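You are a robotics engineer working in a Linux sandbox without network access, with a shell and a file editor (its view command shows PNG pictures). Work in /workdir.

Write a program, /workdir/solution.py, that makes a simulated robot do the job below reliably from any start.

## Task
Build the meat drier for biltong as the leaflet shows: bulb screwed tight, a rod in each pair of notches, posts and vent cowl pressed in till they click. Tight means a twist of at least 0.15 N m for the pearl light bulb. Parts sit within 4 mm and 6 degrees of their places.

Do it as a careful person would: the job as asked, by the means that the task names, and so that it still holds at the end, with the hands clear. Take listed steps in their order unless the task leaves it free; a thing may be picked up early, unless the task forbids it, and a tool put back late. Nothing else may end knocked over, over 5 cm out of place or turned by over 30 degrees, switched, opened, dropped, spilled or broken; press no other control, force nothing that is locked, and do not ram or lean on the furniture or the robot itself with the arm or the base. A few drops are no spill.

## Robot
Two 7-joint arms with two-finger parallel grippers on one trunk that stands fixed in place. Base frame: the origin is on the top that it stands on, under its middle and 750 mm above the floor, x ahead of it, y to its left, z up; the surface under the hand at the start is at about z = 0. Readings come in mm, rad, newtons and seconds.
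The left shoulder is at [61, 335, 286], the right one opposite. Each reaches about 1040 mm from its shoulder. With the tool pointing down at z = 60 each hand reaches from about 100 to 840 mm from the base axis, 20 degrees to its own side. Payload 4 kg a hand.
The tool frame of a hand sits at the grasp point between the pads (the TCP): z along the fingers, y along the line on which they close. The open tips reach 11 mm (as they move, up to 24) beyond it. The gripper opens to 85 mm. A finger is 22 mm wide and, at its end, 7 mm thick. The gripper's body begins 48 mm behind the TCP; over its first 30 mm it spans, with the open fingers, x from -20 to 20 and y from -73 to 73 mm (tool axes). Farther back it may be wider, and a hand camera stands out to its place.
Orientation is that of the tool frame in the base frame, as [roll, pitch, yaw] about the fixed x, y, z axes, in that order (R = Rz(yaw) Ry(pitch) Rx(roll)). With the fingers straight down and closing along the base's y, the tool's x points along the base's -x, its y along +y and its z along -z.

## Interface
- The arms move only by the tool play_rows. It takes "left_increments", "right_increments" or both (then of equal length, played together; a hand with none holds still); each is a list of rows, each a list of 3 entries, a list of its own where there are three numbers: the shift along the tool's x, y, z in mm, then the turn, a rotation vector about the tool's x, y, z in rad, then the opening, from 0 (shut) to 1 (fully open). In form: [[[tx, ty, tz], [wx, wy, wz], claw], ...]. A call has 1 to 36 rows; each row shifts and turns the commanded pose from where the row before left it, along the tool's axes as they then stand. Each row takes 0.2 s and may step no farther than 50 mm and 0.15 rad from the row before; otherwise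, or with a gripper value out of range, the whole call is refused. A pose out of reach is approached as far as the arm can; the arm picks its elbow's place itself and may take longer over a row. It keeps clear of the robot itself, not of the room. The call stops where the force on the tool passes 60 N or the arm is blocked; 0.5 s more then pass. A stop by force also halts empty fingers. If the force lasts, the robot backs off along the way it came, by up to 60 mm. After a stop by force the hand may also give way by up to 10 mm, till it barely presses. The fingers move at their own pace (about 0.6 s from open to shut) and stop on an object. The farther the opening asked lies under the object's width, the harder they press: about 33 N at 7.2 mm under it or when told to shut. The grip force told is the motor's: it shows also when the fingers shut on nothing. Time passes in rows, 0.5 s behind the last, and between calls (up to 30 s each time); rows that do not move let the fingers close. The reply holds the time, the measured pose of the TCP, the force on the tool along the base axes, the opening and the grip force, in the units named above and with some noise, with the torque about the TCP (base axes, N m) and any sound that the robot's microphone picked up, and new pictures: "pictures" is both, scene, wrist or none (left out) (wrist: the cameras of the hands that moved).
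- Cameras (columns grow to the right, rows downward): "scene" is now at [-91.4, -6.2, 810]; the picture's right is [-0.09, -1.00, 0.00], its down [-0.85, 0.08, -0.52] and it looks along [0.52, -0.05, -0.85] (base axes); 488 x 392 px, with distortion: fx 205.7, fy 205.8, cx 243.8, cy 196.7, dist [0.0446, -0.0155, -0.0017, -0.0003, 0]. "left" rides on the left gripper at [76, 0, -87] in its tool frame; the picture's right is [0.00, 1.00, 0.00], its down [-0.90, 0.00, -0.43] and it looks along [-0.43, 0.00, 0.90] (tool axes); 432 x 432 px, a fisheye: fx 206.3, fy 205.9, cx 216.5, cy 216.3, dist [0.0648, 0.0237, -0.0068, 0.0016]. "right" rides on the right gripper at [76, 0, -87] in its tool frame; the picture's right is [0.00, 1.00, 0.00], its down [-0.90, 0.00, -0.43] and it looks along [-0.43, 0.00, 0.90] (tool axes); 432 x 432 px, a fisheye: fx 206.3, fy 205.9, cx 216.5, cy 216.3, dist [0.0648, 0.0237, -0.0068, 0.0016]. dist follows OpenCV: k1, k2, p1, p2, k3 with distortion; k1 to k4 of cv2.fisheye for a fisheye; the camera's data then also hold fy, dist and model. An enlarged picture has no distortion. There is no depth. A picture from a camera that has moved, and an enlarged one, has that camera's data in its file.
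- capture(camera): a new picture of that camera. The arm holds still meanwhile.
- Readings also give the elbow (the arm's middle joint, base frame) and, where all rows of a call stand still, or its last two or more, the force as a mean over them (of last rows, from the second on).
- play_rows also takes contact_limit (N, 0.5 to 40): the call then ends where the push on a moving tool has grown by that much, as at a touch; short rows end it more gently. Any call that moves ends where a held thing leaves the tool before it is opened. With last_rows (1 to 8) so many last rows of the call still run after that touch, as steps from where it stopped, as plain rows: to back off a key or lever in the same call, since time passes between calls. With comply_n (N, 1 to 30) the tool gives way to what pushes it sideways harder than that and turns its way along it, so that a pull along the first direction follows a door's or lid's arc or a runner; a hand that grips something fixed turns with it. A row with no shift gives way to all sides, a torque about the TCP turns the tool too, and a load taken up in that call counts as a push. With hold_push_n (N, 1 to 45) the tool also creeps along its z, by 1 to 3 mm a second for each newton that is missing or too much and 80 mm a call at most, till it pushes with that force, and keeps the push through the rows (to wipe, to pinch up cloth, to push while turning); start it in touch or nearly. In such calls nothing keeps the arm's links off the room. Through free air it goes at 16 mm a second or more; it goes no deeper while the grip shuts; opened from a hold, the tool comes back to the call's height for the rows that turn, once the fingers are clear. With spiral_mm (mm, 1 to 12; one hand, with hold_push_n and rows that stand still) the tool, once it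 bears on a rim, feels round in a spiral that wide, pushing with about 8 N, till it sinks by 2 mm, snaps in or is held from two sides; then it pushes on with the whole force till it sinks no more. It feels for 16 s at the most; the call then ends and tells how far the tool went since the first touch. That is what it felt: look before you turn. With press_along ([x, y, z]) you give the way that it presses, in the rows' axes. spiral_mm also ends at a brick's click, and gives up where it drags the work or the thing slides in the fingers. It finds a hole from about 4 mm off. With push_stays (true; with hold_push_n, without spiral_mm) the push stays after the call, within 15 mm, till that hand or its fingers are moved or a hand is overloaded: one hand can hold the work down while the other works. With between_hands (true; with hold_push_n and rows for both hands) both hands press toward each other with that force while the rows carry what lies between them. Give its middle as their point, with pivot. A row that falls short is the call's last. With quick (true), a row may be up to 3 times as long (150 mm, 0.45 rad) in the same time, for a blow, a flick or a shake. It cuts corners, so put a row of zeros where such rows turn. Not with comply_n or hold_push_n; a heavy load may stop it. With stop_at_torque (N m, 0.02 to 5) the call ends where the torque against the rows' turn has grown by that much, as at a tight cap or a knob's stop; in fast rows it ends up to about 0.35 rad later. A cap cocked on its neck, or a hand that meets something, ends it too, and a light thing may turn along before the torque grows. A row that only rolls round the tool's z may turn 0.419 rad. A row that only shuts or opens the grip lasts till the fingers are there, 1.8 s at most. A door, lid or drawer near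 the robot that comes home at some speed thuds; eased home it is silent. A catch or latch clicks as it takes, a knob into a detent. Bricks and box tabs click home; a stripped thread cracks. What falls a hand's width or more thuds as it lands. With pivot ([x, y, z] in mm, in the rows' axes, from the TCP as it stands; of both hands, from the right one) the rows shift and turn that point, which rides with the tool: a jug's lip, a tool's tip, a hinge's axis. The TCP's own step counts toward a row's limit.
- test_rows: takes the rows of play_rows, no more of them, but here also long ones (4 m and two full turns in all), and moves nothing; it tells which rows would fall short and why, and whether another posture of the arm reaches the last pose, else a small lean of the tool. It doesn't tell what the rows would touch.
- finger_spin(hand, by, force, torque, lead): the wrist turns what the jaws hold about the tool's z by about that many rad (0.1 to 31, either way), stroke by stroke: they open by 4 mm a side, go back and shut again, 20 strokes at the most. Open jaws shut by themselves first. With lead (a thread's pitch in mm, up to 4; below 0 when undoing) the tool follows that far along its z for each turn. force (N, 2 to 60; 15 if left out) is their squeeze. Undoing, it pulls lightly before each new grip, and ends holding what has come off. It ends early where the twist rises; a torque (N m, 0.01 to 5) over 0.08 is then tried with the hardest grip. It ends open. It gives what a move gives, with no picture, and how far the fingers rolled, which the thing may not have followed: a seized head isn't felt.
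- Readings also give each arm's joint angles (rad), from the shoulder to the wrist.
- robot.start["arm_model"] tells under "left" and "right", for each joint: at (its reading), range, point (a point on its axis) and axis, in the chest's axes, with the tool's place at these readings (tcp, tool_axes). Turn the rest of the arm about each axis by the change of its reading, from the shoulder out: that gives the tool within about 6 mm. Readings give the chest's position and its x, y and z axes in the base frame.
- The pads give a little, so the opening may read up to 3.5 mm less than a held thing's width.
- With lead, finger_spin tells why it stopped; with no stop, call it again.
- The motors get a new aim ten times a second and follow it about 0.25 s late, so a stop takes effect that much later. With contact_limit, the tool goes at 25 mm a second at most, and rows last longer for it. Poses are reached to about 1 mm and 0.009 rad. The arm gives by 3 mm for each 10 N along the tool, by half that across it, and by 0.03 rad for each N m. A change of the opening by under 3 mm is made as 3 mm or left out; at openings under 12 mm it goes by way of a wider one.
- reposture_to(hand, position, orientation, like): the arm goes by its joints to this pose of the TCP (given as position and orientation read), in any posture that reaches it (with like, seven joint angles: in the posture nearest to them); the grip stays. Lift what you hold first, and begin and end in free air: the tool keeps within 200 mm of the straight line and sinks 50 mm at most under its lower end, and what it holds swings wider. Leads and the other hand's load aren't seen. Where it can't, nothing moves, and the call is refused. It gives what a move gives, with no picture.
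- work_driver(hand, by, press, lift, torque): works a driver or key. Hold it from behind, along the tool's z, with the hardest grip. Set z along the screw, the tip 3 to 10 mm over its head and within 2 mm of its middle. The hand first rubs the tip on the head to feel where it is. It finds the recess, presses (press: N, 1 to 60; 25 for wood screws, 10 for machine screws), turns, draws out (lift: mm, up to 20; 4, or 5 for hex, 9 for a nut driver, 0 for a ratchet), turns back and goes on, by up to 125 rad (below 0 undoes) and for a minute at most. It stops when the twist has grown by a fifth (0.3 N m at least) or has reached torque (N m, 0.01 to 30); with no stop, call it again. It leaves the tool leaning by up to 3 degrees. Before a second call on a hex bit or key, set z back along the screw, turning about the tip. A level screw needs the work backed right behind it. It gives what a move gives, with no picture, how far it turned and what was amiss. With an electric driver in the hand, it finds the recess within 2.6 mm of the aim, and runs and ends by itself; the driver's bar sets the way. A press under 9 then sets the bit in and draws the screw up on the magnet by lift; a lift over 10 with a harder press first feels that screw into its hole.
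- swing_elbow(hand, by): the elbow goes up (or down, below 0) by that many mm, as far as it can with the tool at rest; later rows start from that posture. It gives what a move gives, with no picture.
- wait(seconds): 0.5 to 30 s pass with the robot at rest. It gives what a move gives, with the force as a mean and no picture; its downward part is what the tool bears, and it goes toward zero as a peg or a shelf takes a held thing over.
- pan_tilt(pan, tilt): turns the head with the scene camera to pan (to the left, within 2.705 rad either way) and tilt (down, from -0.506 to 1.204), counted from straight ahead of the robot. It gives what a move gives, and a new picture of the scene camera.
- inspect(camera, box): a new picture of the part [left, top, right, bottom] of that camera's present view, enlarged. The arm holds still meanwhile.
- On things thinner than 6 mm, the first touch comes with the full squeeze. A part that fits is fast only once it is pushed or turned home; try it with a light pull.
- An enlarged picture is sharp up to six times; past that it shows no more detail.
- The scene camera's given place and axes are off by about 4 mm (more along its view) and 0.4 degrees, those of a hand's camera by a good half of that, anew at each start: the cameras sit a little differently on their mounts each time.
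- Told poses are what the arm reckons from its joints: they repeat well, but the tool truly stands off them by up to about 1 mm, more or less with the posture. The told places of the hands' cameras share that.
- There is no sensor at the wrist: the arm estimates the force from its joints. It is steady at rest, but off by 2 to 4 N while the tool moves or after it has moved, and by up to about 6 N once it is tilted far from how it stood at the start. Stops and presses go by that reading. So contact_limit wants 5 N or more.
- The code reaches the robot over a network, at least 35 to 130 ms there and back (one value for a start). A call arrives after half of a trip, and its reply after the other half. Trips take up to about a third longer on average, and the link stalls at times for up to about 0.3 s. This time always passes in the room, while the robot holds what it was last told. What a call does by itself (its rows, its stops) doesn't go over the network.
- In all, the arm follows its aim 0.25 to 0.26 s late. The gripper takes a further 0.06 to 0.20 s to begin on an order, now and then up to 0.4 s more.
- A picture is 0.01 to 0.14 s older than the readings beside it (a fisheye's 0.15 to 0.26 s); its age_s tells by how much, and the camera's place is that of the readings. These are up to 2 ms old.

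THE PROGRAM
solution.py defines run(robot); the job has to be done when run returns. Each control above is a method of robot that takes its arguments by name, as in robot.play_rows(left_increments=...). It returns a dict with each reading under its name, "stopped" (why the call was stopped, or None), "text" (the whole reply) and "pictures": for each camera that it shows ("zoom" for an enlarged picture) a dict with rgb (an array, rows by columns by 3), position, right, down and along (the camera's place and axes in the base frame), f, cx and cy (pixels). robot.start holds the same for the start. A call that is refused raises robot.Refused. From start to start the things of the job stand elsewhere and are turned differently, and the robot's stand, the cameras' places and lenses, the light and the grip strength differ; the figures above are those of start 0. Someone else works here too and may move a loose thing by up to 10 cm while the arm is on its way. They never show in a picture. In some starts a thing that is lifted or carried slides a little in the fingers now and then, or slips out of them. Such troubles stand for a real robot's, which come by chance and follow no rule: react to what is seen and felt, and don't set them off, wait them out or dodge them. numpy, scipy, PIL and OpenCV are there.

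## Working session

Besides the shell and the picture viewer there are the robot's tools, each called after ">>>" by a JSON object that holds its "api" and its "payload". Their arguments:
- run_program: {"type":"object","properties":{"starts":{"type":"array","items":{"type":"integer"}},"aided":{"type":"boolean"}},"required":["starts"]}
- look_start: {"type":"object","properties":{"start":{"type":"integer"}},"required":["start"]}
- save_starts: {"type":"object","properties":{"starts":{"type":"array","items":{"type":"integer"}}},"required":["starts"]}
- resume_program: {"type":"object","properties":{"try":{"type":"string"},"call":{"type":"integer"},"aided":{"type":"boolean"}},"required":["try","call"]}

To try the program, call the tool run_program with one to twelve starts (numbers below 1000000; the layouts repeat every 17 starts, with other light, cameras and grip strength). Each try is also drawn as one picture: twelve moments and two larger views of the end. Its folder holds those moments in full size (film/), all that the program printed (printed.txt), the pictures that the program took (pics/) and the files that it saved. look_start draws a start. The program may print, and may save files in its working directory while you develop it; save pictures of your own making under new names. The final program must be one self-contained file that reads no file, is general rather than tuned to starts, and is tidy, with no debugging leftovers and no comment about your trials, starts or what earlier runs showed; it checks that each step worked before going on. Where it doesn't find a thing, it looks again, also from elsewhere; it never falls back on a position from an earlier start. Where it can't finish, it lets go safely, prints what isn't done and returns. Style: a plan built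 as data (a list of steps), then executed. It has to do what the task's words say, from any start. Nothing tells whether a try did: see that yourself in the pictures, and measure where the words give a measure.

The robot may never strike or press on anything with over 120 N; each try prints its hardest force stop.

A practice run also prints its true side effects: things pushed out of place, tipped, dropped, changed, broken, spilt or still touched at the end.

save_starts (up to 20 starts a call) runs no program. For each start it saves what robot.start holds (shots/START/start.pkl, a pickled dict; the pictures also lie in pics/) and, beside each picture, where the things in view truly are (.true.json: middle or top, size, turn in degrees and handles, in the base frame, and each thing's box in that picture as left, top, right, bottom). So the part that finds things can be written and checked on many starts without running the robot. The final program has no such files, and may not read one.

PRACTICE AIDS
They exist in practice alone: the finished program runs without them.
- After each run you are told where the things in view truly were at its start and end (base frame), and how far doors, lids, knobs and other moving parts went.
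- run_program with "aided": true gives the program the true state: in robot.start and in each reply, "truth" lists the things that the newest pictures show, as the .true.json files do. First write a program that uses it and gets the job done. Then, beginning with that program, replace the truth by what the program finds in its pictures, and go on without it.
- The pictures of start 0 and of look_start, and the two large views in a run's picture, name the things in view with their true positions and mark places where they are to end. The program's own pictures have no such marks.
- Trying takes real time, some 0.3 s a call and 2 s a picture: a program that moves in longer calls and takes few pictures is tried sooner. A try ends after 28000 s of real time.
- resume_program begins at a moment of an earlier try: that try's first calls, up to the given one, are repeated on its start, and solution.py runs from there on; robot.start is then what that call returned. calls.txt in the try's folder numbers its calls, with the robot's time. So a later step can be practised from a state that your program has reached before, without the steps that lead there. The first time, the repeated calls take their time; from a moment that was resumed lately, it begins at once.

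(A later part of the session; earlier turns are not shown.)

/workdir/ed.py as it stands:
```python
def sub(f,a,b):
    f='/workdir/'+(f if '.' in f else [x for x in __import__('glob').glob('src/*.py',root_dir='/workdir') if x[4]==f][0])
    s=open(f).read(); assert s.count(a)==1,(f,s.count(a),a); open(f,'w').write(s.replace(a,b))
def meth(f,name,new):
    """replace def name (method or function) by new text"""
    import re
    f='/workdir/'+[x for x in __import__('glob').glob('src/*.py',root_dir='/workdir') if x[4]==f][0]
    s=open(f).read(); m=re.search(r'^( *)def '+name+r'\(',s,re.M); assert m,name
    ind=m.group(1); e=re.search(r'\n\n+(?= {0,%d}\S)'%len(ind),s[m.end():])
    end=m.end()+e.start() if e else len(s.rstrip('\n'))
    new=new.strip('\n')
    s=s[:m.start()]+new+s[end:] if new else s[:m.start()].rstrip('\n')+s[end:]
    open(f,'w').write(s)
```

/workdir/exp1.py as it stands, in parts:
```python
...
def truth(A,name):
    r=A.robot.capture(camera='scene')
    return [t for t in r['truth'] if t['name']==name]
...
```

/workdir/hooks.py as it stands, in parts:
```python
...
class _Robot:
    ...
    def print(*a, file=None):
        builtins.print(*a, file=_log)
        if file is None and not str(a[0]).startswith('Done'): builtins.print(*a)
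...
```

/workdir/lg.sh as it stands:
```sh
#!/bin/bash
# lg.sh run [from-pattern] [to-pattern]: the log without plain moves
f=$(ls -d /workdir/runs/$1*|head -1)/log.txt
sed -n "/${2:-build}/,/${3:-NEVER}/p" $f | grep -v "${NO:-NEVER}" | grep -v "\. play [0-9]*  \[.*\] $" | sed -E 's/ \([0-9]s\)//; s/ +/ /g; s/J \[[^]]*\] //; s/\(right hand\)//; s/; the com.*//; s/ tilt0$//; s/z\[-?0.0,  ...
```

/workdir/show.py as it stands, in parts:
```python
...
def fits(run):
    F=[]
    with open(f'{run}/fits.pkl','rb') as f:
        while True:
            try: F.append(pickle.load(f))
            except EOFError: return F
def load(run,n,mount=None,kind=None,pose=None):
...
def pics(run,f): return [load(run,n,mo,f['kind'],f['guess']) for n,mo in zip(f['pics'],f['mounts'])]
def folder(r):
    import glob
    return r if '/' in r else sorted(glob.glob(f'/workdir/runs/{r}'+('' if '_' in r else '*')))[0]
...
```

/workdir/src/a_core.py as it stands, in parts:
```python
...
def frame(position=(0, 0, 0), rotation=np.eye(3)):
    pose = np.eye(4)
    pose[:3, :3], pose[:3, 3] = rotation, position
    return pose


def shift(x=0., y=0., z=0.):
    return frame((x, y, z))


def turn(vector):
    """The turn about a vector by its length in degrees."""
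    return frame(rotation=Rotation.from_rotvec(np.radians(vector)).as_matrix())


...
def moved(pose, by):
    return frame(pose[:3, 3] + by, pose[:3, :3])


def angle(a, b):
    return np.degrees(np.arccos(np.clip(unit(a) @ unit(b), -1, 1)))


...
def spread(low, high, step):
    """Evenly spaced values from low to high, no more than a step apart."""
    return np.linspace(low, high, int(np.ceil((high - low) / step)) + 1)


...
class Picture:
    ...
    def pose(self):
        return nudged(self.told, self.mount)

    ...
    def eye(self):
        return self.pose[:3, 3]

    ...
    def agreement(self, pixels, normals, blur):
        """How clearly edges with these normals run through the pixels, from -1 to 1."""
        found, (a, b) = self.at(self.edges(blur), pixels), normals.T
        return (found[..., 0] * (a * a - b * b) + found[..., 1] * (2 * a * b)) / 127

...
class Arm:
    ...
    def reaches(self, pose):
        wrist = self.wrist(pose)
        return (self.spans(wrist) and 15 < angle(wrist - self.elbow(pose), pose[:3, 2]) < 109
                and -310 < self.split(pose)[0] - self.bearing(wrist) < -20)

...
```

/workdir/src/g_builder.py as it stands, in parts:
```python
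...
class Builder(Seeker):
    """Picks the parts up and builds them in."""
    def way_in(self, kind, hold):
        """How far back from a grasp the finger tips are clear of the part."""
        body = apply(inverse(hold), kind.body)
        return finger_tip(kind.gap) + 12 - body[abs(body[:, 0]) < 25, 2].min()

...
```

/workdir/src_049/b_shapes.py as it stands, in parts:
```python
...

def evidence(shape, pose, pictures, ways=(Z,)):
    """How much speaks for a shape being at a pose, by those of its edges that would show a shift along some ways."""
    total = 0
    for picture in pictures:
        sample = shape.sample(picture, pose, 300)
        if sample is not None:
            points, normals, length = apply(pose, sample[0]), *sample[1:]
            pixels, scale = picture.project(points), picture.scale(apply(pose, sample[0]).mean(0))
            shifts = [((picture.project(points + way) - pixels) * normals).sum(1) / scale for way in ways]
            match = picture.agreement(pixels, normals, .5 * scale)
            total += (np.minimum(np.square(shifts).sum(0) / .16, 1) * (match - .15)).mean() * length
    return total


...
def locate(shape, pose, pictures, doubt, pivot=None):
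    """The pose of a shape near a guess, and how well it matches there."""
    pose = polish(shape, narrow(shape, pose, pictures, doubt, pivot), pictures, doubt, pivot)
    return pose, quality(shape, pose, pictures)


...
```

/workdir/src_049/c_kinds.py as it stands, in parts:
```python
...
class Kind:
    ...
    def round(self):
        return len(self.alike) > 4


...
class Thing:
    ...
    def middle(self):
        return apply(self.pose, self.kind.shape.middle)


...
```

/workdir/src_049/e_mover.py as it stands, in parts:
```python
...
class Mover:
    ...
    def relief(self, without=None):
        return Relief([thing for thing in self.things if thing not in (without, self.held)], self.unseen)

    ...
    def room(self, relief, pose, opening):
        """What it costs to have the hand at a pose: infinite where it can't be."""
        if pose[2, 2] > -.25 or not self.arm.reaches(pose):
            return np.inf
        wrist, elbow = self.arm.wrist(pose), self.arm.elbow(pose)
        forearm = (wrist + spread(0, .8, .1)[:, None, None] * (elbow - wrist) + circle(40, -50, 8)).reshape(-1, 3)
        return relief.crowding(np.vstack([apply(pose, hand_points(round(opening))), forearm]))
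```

```bash
cd /workdir; ./lg.sh 051_start121 "slipped out" "fingers met" | grep -v "q0.[0-3]" | awk '!/fit #/ || n++%3==0' | head -64
```

```text
screw in the bulb: the bulb slipped out of the fingers
70 > recover 
71 . play 6 {'cl': 15} [-179.7 82.5 160. ] w36.8 F [-1, -1, -2] 
75 < fit #66 BULB q0.79 [-124.8 90.3 59. ] z[-0.0, 0.04, 1.0] h2.5 ERR[ 3.6 0.1 -0.5] tilt23
75 < choose [0.5, 1.0, 21.0, 21.0]
75 > pick 
79 . play 2 {'cl': 20} [-116.8 83.6 111.7] w60.0 F [-1, -2, 0] 
81 . play 8 {'cl': 10} [-123.7 90.7 65.9] w60.0 F [-2, -1, 0] 
82 > bring 
83 . play 6 {'cl': 10} [-123.8 90.7 106.7] w42.9 F [1, -3, -1] 
85 < fit #70 BULB q0.56 [-125.5 90.6 101.3] z[-0.01, 0.07, 1.0] h-40.9 ERR[ 3.7 -0.6 0.9] tilt23
85 < look_at_grip check_grip grip [ 0.1 -1. 5.6] [ -1. -13.5 -0.4] ERR[ 4.1 -0.2 0.7] tilt23
86 . play 10 {'cl': 10} [-78. 90.4 134.9] w42.9 F [-2, -1, 0] 
88 < look_at_grip check_grip grip [ 0.4 -1.1 5.8] [ -1.2 -13.6 0.8] ERR[ 4.3 0.3 -0.2] tilt23
89 . play 6 {'cl': 10} [-31.3 90.9 135.1] w42.9 F [0, 0, 1] 
91 < fit #74 BULB q0.54 [-33.2 91.1 129.3] z[-0.02, 0.03, 1.0] h-44.5 ERR[ 3.3 -0.4 -0.2] tilt23
91 < look_at_grip check_grip grip [ 0.3 -1.2 6. ] [ 0.4 -13.5 -0.6] ERR[ 3.3 -0.4 -0.2] tilt23
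92 . play 3 {'cl': 10} [-15.4 85.1 134.8] w42.9 F [-1, -1, 1] 
94 < fit #77 BULB q0.58 [-17.3 85.5 129.3] z[-0.0, 0.04, 1.0] h-44.9 ERR[ 3.5 -0.3 0.8] tilt23
94 < look_at_grip check_grip grip [ 0.5 -1. 5.7] [ 1.1 -13.3 -0.1] ERR[ 3.5 -0.3 0.8] tilt23
95 . play 6 {'cl': 10} [ -0.9 63.6 127.1] w42.9 F [0, -1, 0] 
95 > insert 
97 < fit #80 BASE q0.72 [-1.7 64.8 40.2] up h-0.1 ERR[-2.1 -0.8 14.2]
99 < look_at_grip check_grip grip [ 0.4 -1.2 6.1] [ 2.5 -12.6 -1.7] ERR[ 3.5 -0.8 -0.2] tilt24
100 . play 2 {'cl': 20} [ 0.3 64.3 127. ] w42.9 F [0, -1, 0] 
101 . play 9 {'cl': 7} [ 0.5 64.3 120.4] w42.9 F [-2, 0, 2] stopped in row 5 : TOUCH
104 < fit #84 BASE q0.72 [-1.5 64.7 40.1] up h-0.1 ERR[-1.9 -0.9 14.1]
106 < fit #87 BULB q0.64 [ -1.2 65.3 120.5] z[0.1, 0.12, 0.99] h-44.2 ERR[ 2.1 -2.6 1.2] tilt22
106 < look_at_grip check_grip SLID grip [ 0.2 -0.9 5.6] [ 10.8 -13.1 -1.6] ERR[ 2.2 -2.5 1.1] tilt22
107 . play 3 {'cl': 20} [ -0.1 63.9 126.9] w42.9 F [0, 0, 1] 
108 < line_up again
109 . play 9 {'cl': 7} [ -0.6 63.3 120.2] w42.9 F [-1, -1, 2] stopped in row 5 : TOUCH
114 < fit #90 BULB q0.52 [ -2.5 64.8 120.6] z[0.3, -0.29, 0.91] h-35.6 ERR[-1.8 0.7 2.2] tilt19
114 < fit #93 BULB q0.62 [ -2.6 64.9 121.1] z[-0.18, -0.08, 0.98] h-48.4 ERR[ 4.1 -1.8 1.8] tilt19
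114 < fit #96 BULB q0.53 [ 0.1 63.8 110.5] z[-0.46, 0.28, 0.84] h-54.1 ERR[10.4 -7.4 -7. ] tilt19
114 < look_at_grip check_grip grip [ 1.4 -1.1 3.9] [ 11.6 -12.9 -2.5] ERR[ 1.4 -2.7 3.1] tilt19
115 . play 2 {'cl': 20} [ 0. 63.9 125.6] w42.9 F [0, -1, -1] 
116 < line_up again
117 . play 9 {'cl': 7} [ 0.8 62.6 120. ] w42.9 F [-2, 1, 1] stopped in row 5 : TOUCH
122 < fit #99 BULB q0.63 [ -0.2 64.1 118.3] up h-42.4 ERR[ 2.2 -2.9 0.8] tilt19
122 < fit #102 BULB q0.66 [ -0.2 64.1 118.6] z[-0.24, -0.01, 0.97] h-50.5 ERR[ 5.2 -2.8 1.5] tilt19
122 < fit #105 BULB q0.51 [ 2.2 63.3 107.7] z[-0.46, 0.28, 0.84] h-55.2 ERR[10.3 -7.2 -7.8] tilt19
122 < look_at_grip check_grip SLID grip [ 0.3 -0.8 6. ] [ 11.7 -38.9 -1.3] ERR[ 5.8 -7. 2.1] tilt19
123 . play 5 {'cl': 20} [ 0.9 62.2 125.8] w42.9 F [1, 0, -1] 
123 < line_up again
124 . play 9 {'cl': 7} [ 0.8 62.7 100.9] w42.9 F [0, -3, 4] 
125 . play 5 {'cl': 9} [-0.8 61.6 94. ] w42.9 F [2, -2, -1] stopped in row 5 : TOUCH
125 < insert height -6.1
125 > release 
131 < choose [0.4, 2.0, 0.0, 20.0]
131 > pick 
134 < fit #112 BULB q0.47 [ 0.2 64.3 86.2] z[0.07, -0.07, 1.0] h-55.8 ERR[ 8.9 -6.1 -10.2] tilt80
135 . play 2 {'cl': 20} [ -3.3 70.4 139.6] w60.3 F [-1, -1, 0] 
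138 . play 8 {'cl': 10} [-0.1 65.5 93.9] w60.3 F [0, -1, 0] 
139 > bring 
140 > insert 
144 < fit #118 BULB q0.41 [ 4.1 59. 110.2] z[-0.31, 0.48, 0.82] h-55.1 ERR[ 17.5 -18.3 -18. ] tilt80
144 < look_at_grip check_grip SLID grip [-0.7 -0.8 7.6] [ 1.2 23.8 -1. ] ERR[ 7.3 -4.7 -9.6] tilt80
145 . play 5 {'cl': 20} [ -3.4 69. 128. ] w43.2 F [-2, -1, 1] 
146 . play 9 {'cl': 7} [ -3.7 69. 101.9] w43.2 F [-1, 0, 0] 
147 . play 4 {'cl': 9} [-5. 68.4 97.4] w43.2 F [1, 1, 1] stopped in row 4 : TOUCH
147 < insert height -4.9
147 > release 
153 < fit #125 BASE q0.85 [-1.2 64.9 39.6] up h-0.2 ERR[-1.6 -0.7 13.6]
```

```bash
cd /workdir; python3 show.py 051_start121 66 74
```

```text
(no output)
```

View /workdir/v/a.png

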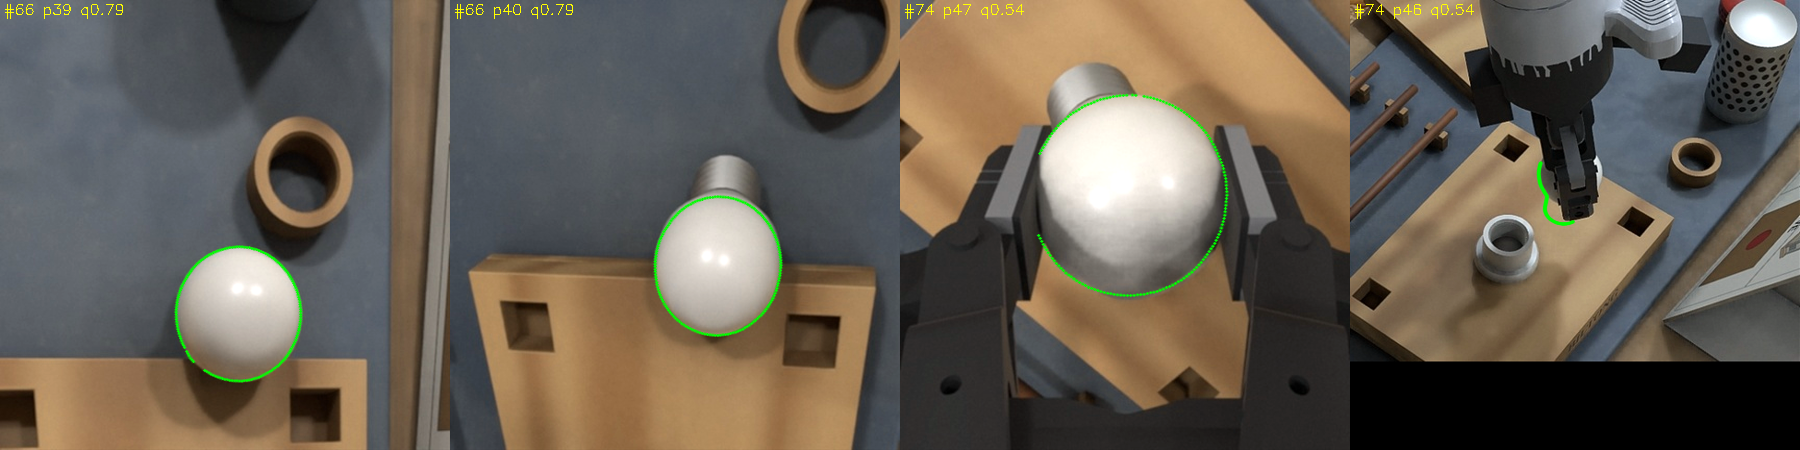

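```bash
cd /workdir; python3 - <<'E'
from ed import *
sub('b','def evidence(shape, pose, pictures, ways=(Z,)):','def evidence(shape, pose, pictures, ways=(Z,), blur=.5):')
sub('b','match = picture.agreement(pixels, normals, .5 * scale)','match = picture.agreement(pixels, normals, blur * scale)')
E
cat > t40.py <<'E'
import show,glob,numpy as np,time,sys
from multiprocessing import Pool
m=show.m
ATT=[m.turn(m.Z*yaw)@m.turn(m.Y*tilt) for tilt in range(0,109,12) for yaw in m.spread(0,360,12/max(np.sin(np.radians(tilt)),.01))[1:]]
def one(a):
    run,i,f=a
    P=show.pics(run,f); T=P[-1].truth.get('pearl light bulb')
    if not T: return
    T=T[0]; c=f['pose'][:3,3]; t0=time.time()
    ev=lambda p,b=.5: m.evidence(m.BULB,p,P,np.eye(3),b)
    g=max((m.moved(a,c) for a in ATT),key=lambda p:ev(p,2))
    o,q=m.locate(m.BULB,g,P,(.5,.5,.5,5,5,5),m.frame(c))
    tl=lambda p: m.angle(p[:3,2],m.Z)
    return (run[-12:],i,len(P),T.get('tilt'),round(tl(f['pose'])),round(tl(o)),round(m.angle(o[:3,2],f['pose'][:3,2])),round(ev(f['pose'])),round(ev(o)),round(f['q'],2),round(q,2),round(time.time()-t0,1))
jobs=[]
for run in sorted(glob.glob('runs/039*')+glob.glob('runs/047*')+glob.glob('runs/051*')):
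    try: F=show.fits(run)
    except: continue
    seen=set()
    for i,f in enumerate(F):
        if f['shape']=='BULB' and 2<=len(f['pics'])<=4 and f['q']>.4 and tuple(f['pics']) not in seen: seen.add(tuple(f['pics'])); jobs.append((run,i,f))
print(len(ATT),len(jobs))
with Pool(8) as p: R=[r for r in p.map(one,jobs) if r]
print(len(R),np.mean([r[-1] for r in R]))
for r in R:
    if r[6]>8 and (r[8]>r[7]+5 or abs(r[3]-r[4])>10): print(*r[:-1])
E
nproc; OMP_NUM_THREADS=1 python3 t40.py
```

```text
2
206 179
179 3.562569832402235
/039_start53 66 2 0 0 30 30 572 579 0.72 0.68
/039_start55 74 2 0 1 26 27 563 569 0.71 0.68
/039_start57 67 2 0 1 30 30 533 545 0.68 0.65
/039_start57 73 2 0 7 27 24 494 508 0.63 0.62
/039_start58 50 2 0 14 14 28 621 651 0.75 0.78
/039_start58 75 2 0 1 26 25 543 558 0.68 0.66
/039_start63 70 2 0 4 25 29 517 526 0.66 0.64
047_start103 92 2 0 4 26 30 529 540 0.67 0.65
047_start105 83 3 77 75 46 109 153 206 0.41 0.24
047_start105 89 4 4 4 26 26 636 642 0.52 0.52
047_start105 98 2 0 6 25 24 465 495 0.61 0.61
047_start108 90 2 0 1 26 27 510 524 0.66 0.64
047_start110 66 4 1 1 9 9 792 844 0.65 0.64
051_start119 108 4 2 3 63 65 592 614 0.42 0.38
051_start120 188 2 0 5 25 21 490 500 0.64 0.62
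051_start121 68 2 23 3 23 25 298 306 0.55 0.58
051_start121 71 2 23 2 23 25 280 336 0.52 0.64
051_start121 74 2 23 2 23 24 282 325 0.54 0.63
051_start121 77 2 23 2 23 23 289 321 0.58 0.62
051_start121 81 4 24 3 52 51 669 718 0.6 0.61
051_start121 85 4 22 8 25 25 715 641 0.64 0.52
051_start121 89 4 19 1 27 27 665 631 0.61 0.55
051_start121 98 4 19 26 14 26 686 739 0.62 0.67
051_start121 106 2 80 7 80 74 399 626 0.56 0.63
051_start121 117 4 80 25 89 111 369 364 0.41 0.35
051_start121 122 2 81 4 81 77 391 624 0.55 0.62
051_start121 130 4 80 8 73 69 610 690 0.51 0.54
051_start121 133 2 81 5 80 81 406 643 0.57 0.64
051_start121 140 2 80 4 80 80 430 629 0.6 0.65
051_start121 147 2 80 3 79 80 438 615 0.6 0.64
051_start121 154 2 80 5 79 84 414 616 0.58 0.65
051_start121 162 4 80 5 15 16 495 515 0.44 0.45
051_start121 170 2 84 7 84 84 378 647 0.54 0.64
051_start122 162 2 2 1 20 20 373 381 0.59 0.6
051_start122 166 4 2 3 15 16 831 865 0.66 0.67
```

```bash
cd /workdir; cat > t41.py <<'E'
import show,numpy as np
m=show.m; run='runs/051_start121'; F=show.fits(run)
for i in (64,65,66,67): print(i,F[i]['shape'],F[i]['pics'],round(F[i]['q'],2),F[i]['pose'][:3,2].round(2))
f=F[66]; P=show.pics(run,f); c=f['pose'][:3,3]
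ATT=[m.turn(m.Z*yaw)@m.turn(m.Y*tilt) for tilt in range(0,109,12) for yaw in m.spread(0,360,12/max(np.sin(np.radians(tilt)),.01))[1:]]
print(P[-1].truth['pearl light bulb'],c)
for b in (.5,1,2):
    ev=lambda p: m.evidence(m.BULB,p,P,np.eye(3),b)
    E=[ev(m.moved(a,c)) for a in ATT]; o=np.argsort(E)[::-1][:4]
    print(b,round(ev(f['pose'])),[(ATT[k][:3,2].round(2).tolist(),round(E[k])) for k in o])
E
python3 t41.py
```

```text
64 BULB [38, 37] 0.56 [-0.26  0.33  0.91]
65 BULB [39, 40] 0.18 [-0.1  -0.17  0.98]
66 BULB [39, 40] 0.79 [-0.02 -0.03  1.  ]
67 BULB [41] 0.74 [-0.01 -0.03  1.  ]
[{'name': 'pearl light bulb', 'centre': [512.0, -249.0, 47.0], 'size': [45.0, 45.0, 70.0], 'yaw': -54.0, 'tilt': 23, 'foot_top_z': [5.0, 90.0]}] [ 509.10287794 -246.95070556   59.00745717]
0.5 536 [([0.0, 0.0, 1.0], 551), ([-0.3, 0.27, 0.91], 540), ([-0.19, -0.09, 0.98], 507), ([0.21, -0.0, 0.98], 506)]
1 517 [([0.0, 0.0, 1.0], 527), ([-0.3, 0.27, 0.91], 515), ([0.21, -0.0, 0.98], 489), ([0.36, -0.19, 0.91], 487)]
2 484 [([0.0, 0.0, 1.0], 491), ([-0.3, 0.27, 0.91], 481), ([-0.19, -0.09, 0.98], 458), ([0.21, -0.0, 0.98], 457)]
```

```bash
cd /workdir; python3 - <<'E'
from ed import *
sub('t40.py',"g=max((m.moved(a,c) for a in ATT),key=lambda p:ev(p,2))","g=max((m.moved(a,c) for a in ATT if m.angle(a[:3,2],f['pose'][:3,2])>15),key=lambda p:ev(p,1.5))")
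sub('t40.py',"if r[6]>8 and (r[8]>r[7]+5 or abs(r[3]-r[4])>10): print(*r[:-1])","if r[6]>8 and (r[8]>r[7]*1.04 or abs(r[3]-r[4])>10): print(*r[:-3],round(r[8]/r[7],2))")
sub('t40.py',"Pool(8)","Pool(2)")
E
OMP_NUM_THREADS=1 python3 t40.py
```

```text
206 179
179 0.6720670391061452
/039_start58 50 2 0 14 9 14 621 626 1.01
047_start105 83 3 77 75 83 52 153 197 1.29
047_start105 98 2 0 6 25 24 465 495 1.06
051_start118 59 2 73 73 45 29 402 437 1.09
051_start118 62 2 64 66 46 20 364 395 1.09
051_start119 51 2 0 11 14 25 619 628 1.01
051_start121 66 2 23 2 25 25 536 552 1.03
051_start121 68 2 23 3 23 25 298 306 1.03
051_start121 71 2 23 2 23 25 280 336 1.2
051_start121 74 2 23 2 23 24 282 325 1.15
051_start121 77 2 23 2 23 23 289 321 1.11
051_start121 81 4 24 3 52 51 669 718 1.07
051_start121 85 4 22 8 20 27 715 761 1.06
051_start121 89 4 19 1 27 27 665 631 0.95
051_start121 98 4 19 26 14 26 686 739 1.08
051_start121 106 2 80 7 80 74 399 626 1.57
051_start121 117 4 80 25 34 21 369 407 1.1
051_start121 122 2 81 4 81 77 391 624 1.6
051_start121 130 4 80 8 73 69 610 690 1.13
051_start121 133 2 81 5 80 81 406 643 1.58
051_start121 140 2 80 4 80 80 430 629 1.46
051_start121 147 2 80 3 79 80 438 615 1.4
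051_start121 154 2 80 5 79 84 414 616 1.49
051_start121 162 4 80 5 27 27 495 508 1.03
051_start121 170 2 84 7 84 84 378 647 1.71
051_start122 166 4 2 3 16 17 831 867 1.04
```

```bash
cd /workdir; ./lg.sh 051_start117 "= 2 " "insert" | cut -c1-140 | tail -32; python3 - <<'E'
import pickle
k=pickle.load(open('/workdir/runs/051_start117/state10.pkl','rb'))
print(k['calls'])
E
```

```text
216 < fit #256 POST q0.38 [ 19.1 -36. 30.5] z[-0.29, 0.0, 0.96] h-0.5 ERR[-10.7 -0. 3.8] tilt24
216 < fit #257 POST q0.18 [-166.7 -34.1 28.8] z[0.56, -0.01, 0.83] h-0.5 ERR[-104.2 0.8 -11.7] tilt24
216 < fit #258 POST q0.30 [-20.5 -35. 46.3] z[-0.1, -0.0, 1.0] h-0.6 ERR[-29.2 0.4 23.8] tilt24
216 < fit #259 POST q0.17 [-154. -34.1 20.7] z[0.5, -0.0, 0.87] h-0.5 ERR[-98. 0.9 -15.8] tilt24
219 < fit #260 POST q0.74 [ 42.8 -36. 32.6] z[-0.41, 0.0, 0.91] h-0.5 ERR[-0.8 -0.7 1. ] tilt24
219 < fit #261 POST q0.32 [ 74.8 -36.1 78.7] z[-0.69, 0.01, 0.73] h-0.6 ERR[ 0.8 -0.7 26.8] tilt24
219 < fit #262 POST q0.31 [-21.7 -34.3 51.2] z[-0.08, -0.0, 1.0] h-0.5 ERR[-29.7 -0.1 28.9] tilt24
219 < fit #263 POST q0.13 [-148.9 -33.3 26.3] z[0.51, -0.01, 0.86] h-0.5 ERR[-92.7 0.8 -10.8] tilt24
219 < fit #264 POST q0.15 [-75.2 -34.4 27.7] z[0.17, -0.0, 0.99] h-0.5 ERR[-55.8 -0. 4.1] tilt24
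219 < look_at_grip check_grip SLID grip [-93.9 0. 197.6] [ 0.1 -24.2 0. ] ERR[-0.1 -0.3 0.6] tilt24
220 . play 6 {'cl': 10} [-50.8 -35.6 272.1] w20.0 F [1, 0, -2] 
222 < fit #265 POST q0.62 [ 42.8 -35.9 74.7] z[-0.41, 0.0, 0.91] h-0.4 ERR[-0.1 0. 1.2] tilt24
222 < fit #266 POST q0.63 [ 42.8 -35.9 74.8] z[-0.41, 0.0, 0.91] h-0.4 ERR[-0.2 0. 1.3] tilt24
222 < fit #267 POST q0.62 [ 42.8 -35.9 74.7] z[-0.41, 0.0, 0.91] h-0.5 ERR[-0.1 0. 1.2] tilt24
222 < look_at_grip check_grip grip [-93.6 0.2 197.4] [ 0.1 -24.2 0. ] ERR[-0.1 0. 1.2] tilt24
223 . play 3 {'cl': 10} [-51.1 -35.1 272.4] w20.0 F [0, 0, -3] 
225 < fit #268 POST q0.65 [ 8.3 -34.9 62.2] z[-0.25, 0.0, 0.97] h-0.5 ERR[0.3 0. 1.7] tilt14
225 < fit #269 POST q0.64 [ 8.2 -34.9 62.4] z[-0.25, 0.0, 0.97] h-0.5 ERR[0.2 0. 1.9] tilt14
225 < fit #270 POST q0.65 [ 8.2 -34.9 62.3] z[-0.25, 0.0, 0.97] h-0.5 ERR[0.3 0. 1.8] tilt14
225 < look_at_grip check_grip grip [-93.5 0.4 197.4] [ 0. -24.1 0. ] ERR[0.3 0. 1.7] tilt14
226 . play 3 {'cl': 10} [-51. -35.4 271.8] w20.0 F [2, 1, -4] 
228 < fit #271 POST q0.59 [-27. -34.5 54.8] z[-0.09, -0.0, 1.0] h-0.5 ERR[0.5 0.9 1.4] tilt5
228 < fit #272 POST q0.59 [-27. -34.5 54.9] z[-0.09, -0.0, 1.0] h-0.6 ERR[0.4 0.9 1.5] tilt5
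228 < fit #273 POST q0.59 [-27. -34.5 54.8] z[-0.09, -0.0, 1.0] h-0.5 ERR[0.5 0.9 1.4] tilt5
228 < look_at_grip check_grip grip [-93.8 0.4 197.2] [ 0.1 -24.2 0. ] ERR[0.5 0.9 1.4] tilt5
229 . play 3 {'cl': 10} [-57.8 -28.6 272.1] w20.0 F [-1, 2, -2] 
231 < fit #274 POST q0.61 [-52.6 -27.3 54.2] up h-0.5 ERR[0.5 0.1 1.2]
231 < fit #275 POST q0.61 [-52.6 -27.3 54.2] up h-0.5 ERR[0.5 0.2 1.2]
231 < fit #276 POST q0.52 [-52.3 -27.1 43.9] z[-0.01, -0.0, 1.0] h-0.5 ERR[ 0.5 0.2 -9.1]
231 < look_at_grip check_grip grip [-93.7 0.7 196.8] [ 0. -24.2 -0. ] ERR[0.5 0.1 1.2]
232 . play 8 {'cl': 10} [-94.5 5.3 264.7] w20.0 F [0, 2, -2] 
232 > insert 
677
```

```bash
cd /workdir; ./lg.sh 051_start117 "= 2 " "insert" | cut -c1-140 | sed -n 5,32p; python3 show.py 051_start117 $(./lg.sh 051_start117 "= 2 " "insert" | grep -A3 FAULT | grep -o "#[0-9]*" | head -1 | tr -d '#')
```

```text
196 < fit #239 POST q0.44 [ 232.5 -124.3 12.1] z[-0.01, 0.0, 1.0] h0.5 ERR[1.3 0.4 0.1]
197 . play 2 {'cl': 20} [ 230.4 -124.2 264.4] w40.0 F [2, 2, 0] 
198 . play 13 {'cl': 10} [ 230.6 -124.4 187.7] w40.0 F [0, 2, 1] 
199 > bring 
200 . play 5 {'cl': 10} [ 230.8 -124.6 226.3] w20.0 F [0, 3, -4] 
202 < fit #240 POST q0.73 [ 230.7 -124.3 50. ] up h0.4 ERR[0.3 0.6 0. ]
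202 < fit #241 POST q0.72 [ 230.5 -124.3 54.5] up h0.3 ERR[0.3 0.6 4.5]
202 < fit #242 POST q0.73 [ 230.7 -124.4 49.7] up h0.4 ERR[ 0.3 0.6 -0.3]
202 < look_at_grip check_grip grip [ 2.5 0. 176.3] [0.3 0.7 0.1] ERR[0.3 0.6 0. ]
203 . play 20 {'cl': 10} [151.5 -67.7 230. ] w20.0 F [1, 2, -1] 
205 < fit #243 POST q0.68 [149.6 -67.1 52.9] z[0.01, 0.0, 1.0] h-0.5 ERR[ 0.4 0.4 -0.1] tilt1
205 < fit #244 POST q0.68 [149.5 -67.2 53.6] z[0.01, 0.0, 1.0] h-0.7 ERR[0.4 0.3 0.6] tilt1
205 < fit #245 POST q0.67 [149.5 -67.3 52.9] z[0.01, 0.0, 1.0] h-0.5 ERR[ 0.3 0.3 -0.1] tilt1
205 < look_at_grip check_grip grip [ 2.3 0.2 177.1] [0.2 0.7 0. ] ERR[ 0.4 0.4 -0.1] tilt1
206 . play 5 {'cl': 10} [115.8 -61.7 229.5] w20.0 F [0, 3, -1] 
208 < fit #246 POST q0.71 [114. -61.4 53.3] z[0.01, 0.0, 1.0] h-0.5 ERR[0.1 0.5 0.3] tilt1
208 < fit #247 POST q0.70 [113.8 -61.5 58.5] z[0.01, 0.0, 1.0] h-0.5 ERR[0. 0.4 5.5] tilt1
208 < fit #248 POST q0.71 [113.9 -61.5 53.2] z[0.01, 0.0, 1.0] h-0.5 ERR[0. 0.4 0.2] tilt1
208 < look_at_grip check_grip grip [ 2.1 0.1 176.2] [0.2 0.6 0. ] ERR[0.1 0.5 0.3] tilt1
209 . play 1 {'cl': 10} [105.7 -61.9 230.1] w20.0 F [3, 1, -2] 
210 MOVED hanging rod [ 0.4 -60.2 28. ] -> [ -8.8 -46.8 23. ]
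210 FAULT drop in row 1
211 . play 2 {'pictures': 'scene', 'cl': 10} [ 96.4 -62. 230.2] w20.0 F [0, 1, 0] 
211 TRUE [107.9 -61.7 121. ] {'yaw': 132.0, 'tilt': 1, 'foot_top_z': [12.0, 230.0]}
213 < fit #249 POST q0.37 [100.2 -60.9 52.9] z[-0.01, -0.01, 1.0] h-0.5 ERR[-8.9 0.2 40.9] tilt1
213 < fit #250 POST q0.34 [111.3 -61.4 29.7] z[-0.07, -0.0, 1.0] h-0.5 ERR[-4.6 0.2 17.4] tilt1
213 < fit #251 POST q0.35 [101.2 -60.5 45.7] z[-0.01, -0.01, 1.0] h-0.4 ERR[-8. 0.4 33.7] tilt1
213 < look_at_grip check_grip grip [ -2.6 1.3 177.3] [-0.3 -0.2 -0. ] ERR[-8.9 0.2 40.9] tilt1
```

View /workdir/v/a.png

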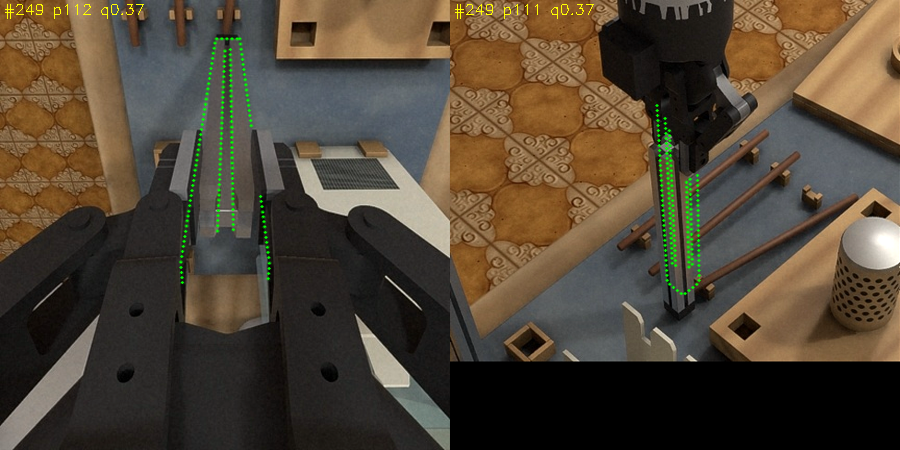

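```bash
cd /workdir; cat > off.py <<'E'
import show,pickle,glob,numpy as np,types
m=show.m
def builder(run,n=None):
    run=show.folder(run); st=pickle.load(open(run+'/state00.pkl','rb'))
    n=n or max(int(f[-7:-4]) for f in glob.glob(run+'/k*.pkl'))
    k=pickle.load(open(f'{run}/k{n:03d}.pkl','rb'))
    b=m.Builder(types.SimpleNamespace(start=st['start']))
    K={x.name:x for x in m.__dict__.values() if isinstance(x,m.Kind)}
    b.things=[m.Thing(K[a],p) for a,p in k['things']]; b.board,b.base=b.things[:2]; b.unseen=0; b.arm.aim=b.arm.pose=k['tool']
    return b
def thing(b,name): return next(t for t in b.things if t.kind.name==name)
def why(b,part,pose,lift=25):
    import collections
    kind=part.kind; relief=b.relief(part); C=collections.Counter()
    for i,hold in enumerate(kind.grasps):
        for same in kind.alike:
            tool=pose@same@hold
            r='up' if tool[2,2]>-.25 else 'reach' if not b.arm.reaches(tool) else 'gap' if b.room(relief,tool,kind.gap)==np.inf else 'shut' if b.room(relief,tool,kind.width)==np.inf else 'back' if b.room(relief,tool@m.shift(0,0,-b.way_in(kind,hold)),kind.gap)==np.inf else 'ok'
            if r!='up': C[i,r]+=1
    return dict(C)
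E
python3 - <<'E'
import off,numpy as np
m=off.m; np.set_printoptions(precision=2,suppress=True)
b=off.builder('051_start119'); g=off.thing(b,'guard'); print(g.pose)
print([ (t.kind.name,t.middle.round()) for t in b.things[:8]])
print(off.why(b,g,g.pose)); print(off.why(b,g,b.base.pose))
E
python3 show.py 051_start119 p86 p87; NO="fit #" ./lg.sh 051_start118 "bulb slipped" "lid slipped" | head -40
```

```text
[[  -0.06    0.78    0.62  385.91]
 [   0.08    0.62   -0.78 -322.  ]
 [  -0.99   -0.     -0.1    36.8 ]
 [   0.      0.      0.      1.  ]]
[('board', array([ 516., -126.,   12.])), ('base', array([ 439., -142.,   26.])), ('leaflet', array([ 439., -457.,  136.])), ('lid', array([ 776., -280.,   29.])), ('guard', array([ 415., -359.,   32.])), ('cowl', array([ 699., -482.,   29.])), ('bulb', array([ 439., -141.,   84.])), ('ring', array([ 527., -315.,   26.]))]
{(3, 'reach'): 2, (3, 'gap'): 5, (4, 'gap'): 2, (4, 'reach'): 5, (5, 'reach'): 2, (5, 'gap'): 7, (6, 'gap'): 3, (6, 'reach'): 6, (7, 'reach'): 1, (7, 'gap'): 8, (8, 'gap'): 5, (8, 'reach'): 4, (9, 'gap'): 9, (10, 'gap'): 6, (10, 'reach'): 3, (11, 'reach'): 3, (11, 'gap'): 8, (12, 'gap'): 7, (12, 'reach'): 4}
{(0, 'ok'): 19, (0, 'reach'): 5, (1, 'ok'): 19, (1, 'reach'): 5, (2, 'ok'): 20, (2, 'reach'): 4, (3, 'ok'): 14, (3, 'reach'): 10, (4, 'ok'): 20, (4, 'reach'): 4, (5, 'ok'): 12, (5, 'reach'): 12, (6, 'ok'): 9, (6, 'back'): 9, (6, 'gap'): 1, (6, 'reach'): 5, (7, 'gap'): 4, (7, 'reach'): 15, (7, 'ok'): 4, (7, 'back'): 1, (8, 'ok'): 4, (8, 'back'): 2, (8, 'reach'): 12, (8, 'gap'): 6, (9, 'gap'): 5, (9, 'back'): 2, (9, 'reach'): 15, (9, 'ok'): 2, (10, 'back'): 1, (10, 'reach'): 14, (10, 'gap'): 7, (10, 'ok'): 2}
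screw in the bulb: the bulb slipped out of the fingers
79 > recover 
80 . play 6 {'cl': 15} [-95.2 68.5 169.3] w37.5 F [1, 0, 0] 
85 > seek bulb
91 < detect bulb 1 [-136.7 45.5 34.9] z[-0.33, -0.92, 0.2] h-110.0 ERR[0.7 0.6 1.4] tilt77
95 < seek 
95 < choose [inf, 0.0, 0.0, 0.0]
95 > put_aside 
99 > put_aside 
99 < choose [0.1, 0.0, 1.0, 1.0]
99 < choose [0.5, 0.0, 1.0, 1.0]
99 < choose [0.1, 0.0, 1.0, 0.0]
99 < choose [0.5, 0.0, 1.0, 0.0]
99 > pick 
103 . play 2 {'cl': 20} [-300.5 -50.1 73.6] w74.5 F [1, 2, 2] 
104 . play 4 {'cl': 10} [-300.9 -50.1 51.8] w74.5 F [1, 0, 2] 
106 . play 3 {'cl': 10} [-301.2 -49.4 65.5] w54.0 F [1, 1, -2] 
108 < look_at_grip check_grip grip [-0.8 0. 39.8] [ 0. -0.1 -0. ] ERR[-0.3 0.2 0.2]
109 . play 8 {'cl': 10} [-295.4 -66.5 93. ] w54.0 F [1, 0, -1] 
111 < look_at_grip check_grip grip [-0.8 0. 39.8] [ 0. -0.1 0. ] ERR[-1. 0.9 0.7]
112 . play 8 {'cl': 10} [-249.8 -67.1 107.2] w54.0 F [0, 2, -1] 
114 < look_at_grip check_grip grip [-0.8 0. 39.8] [ 0. -0.1 0. ] ERR[ 0. 1. -0.1]
115 . play 3 {'cl': 10} [-238.2 -55.6 107.2] w54.0 F [2, 1, -2] 
117 < look_at_grip check_grip grip [-0.8 0. 39.8] [ 0. -0.1 0. ] ERR[-0.3 0.5 -0.1]
118 MOVED pearl light bulb [-133.2 56.4 31. ] -> [-132.5 61.4 31. ]
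118 . play 5 {'cl': 10} [-238.8 -52.4 81.7] w54.0 F [2, 0, -1] 
120 < look_at_grip check_grip grip [-0.8 0. 39.8] [ 0. -0.1 0. ] ERR[-0.2 0.2 0.4] tilt2
121 . play 2 {'cl': 20} [-238.8 -52.5 81.4] w54.0 F [2, 0, -1] 
123 . play 12 {'cl': 7} [-238.2 -52.2 52.1] w54.0 F [1, 1, 1] stopped in row 11 : TOUCH
123 > release 
129 < choose [inf, 0.0, 0.0, 0.0]
129 > put_aside 
133 > put_aside 
133 < choose [0.1, 0.0, 0.0, 0.0]
133 < choose [0.5, 0.0, 0.0, 0.0]
133 < choose [0.1, 0.0, 0.0, 1.0]
133 < choose [0.5, 0.0, 0.0, 1.0]
133 > pick 
137 . play 2 {'cl': 20} [-238.3 -53. 72.6] w74.5 F [0, 0, 1] 
139 . play 4 {'cl': 10} [-237.8 -52.5 50.6] w74.5 F [0, 1, 2] 
```

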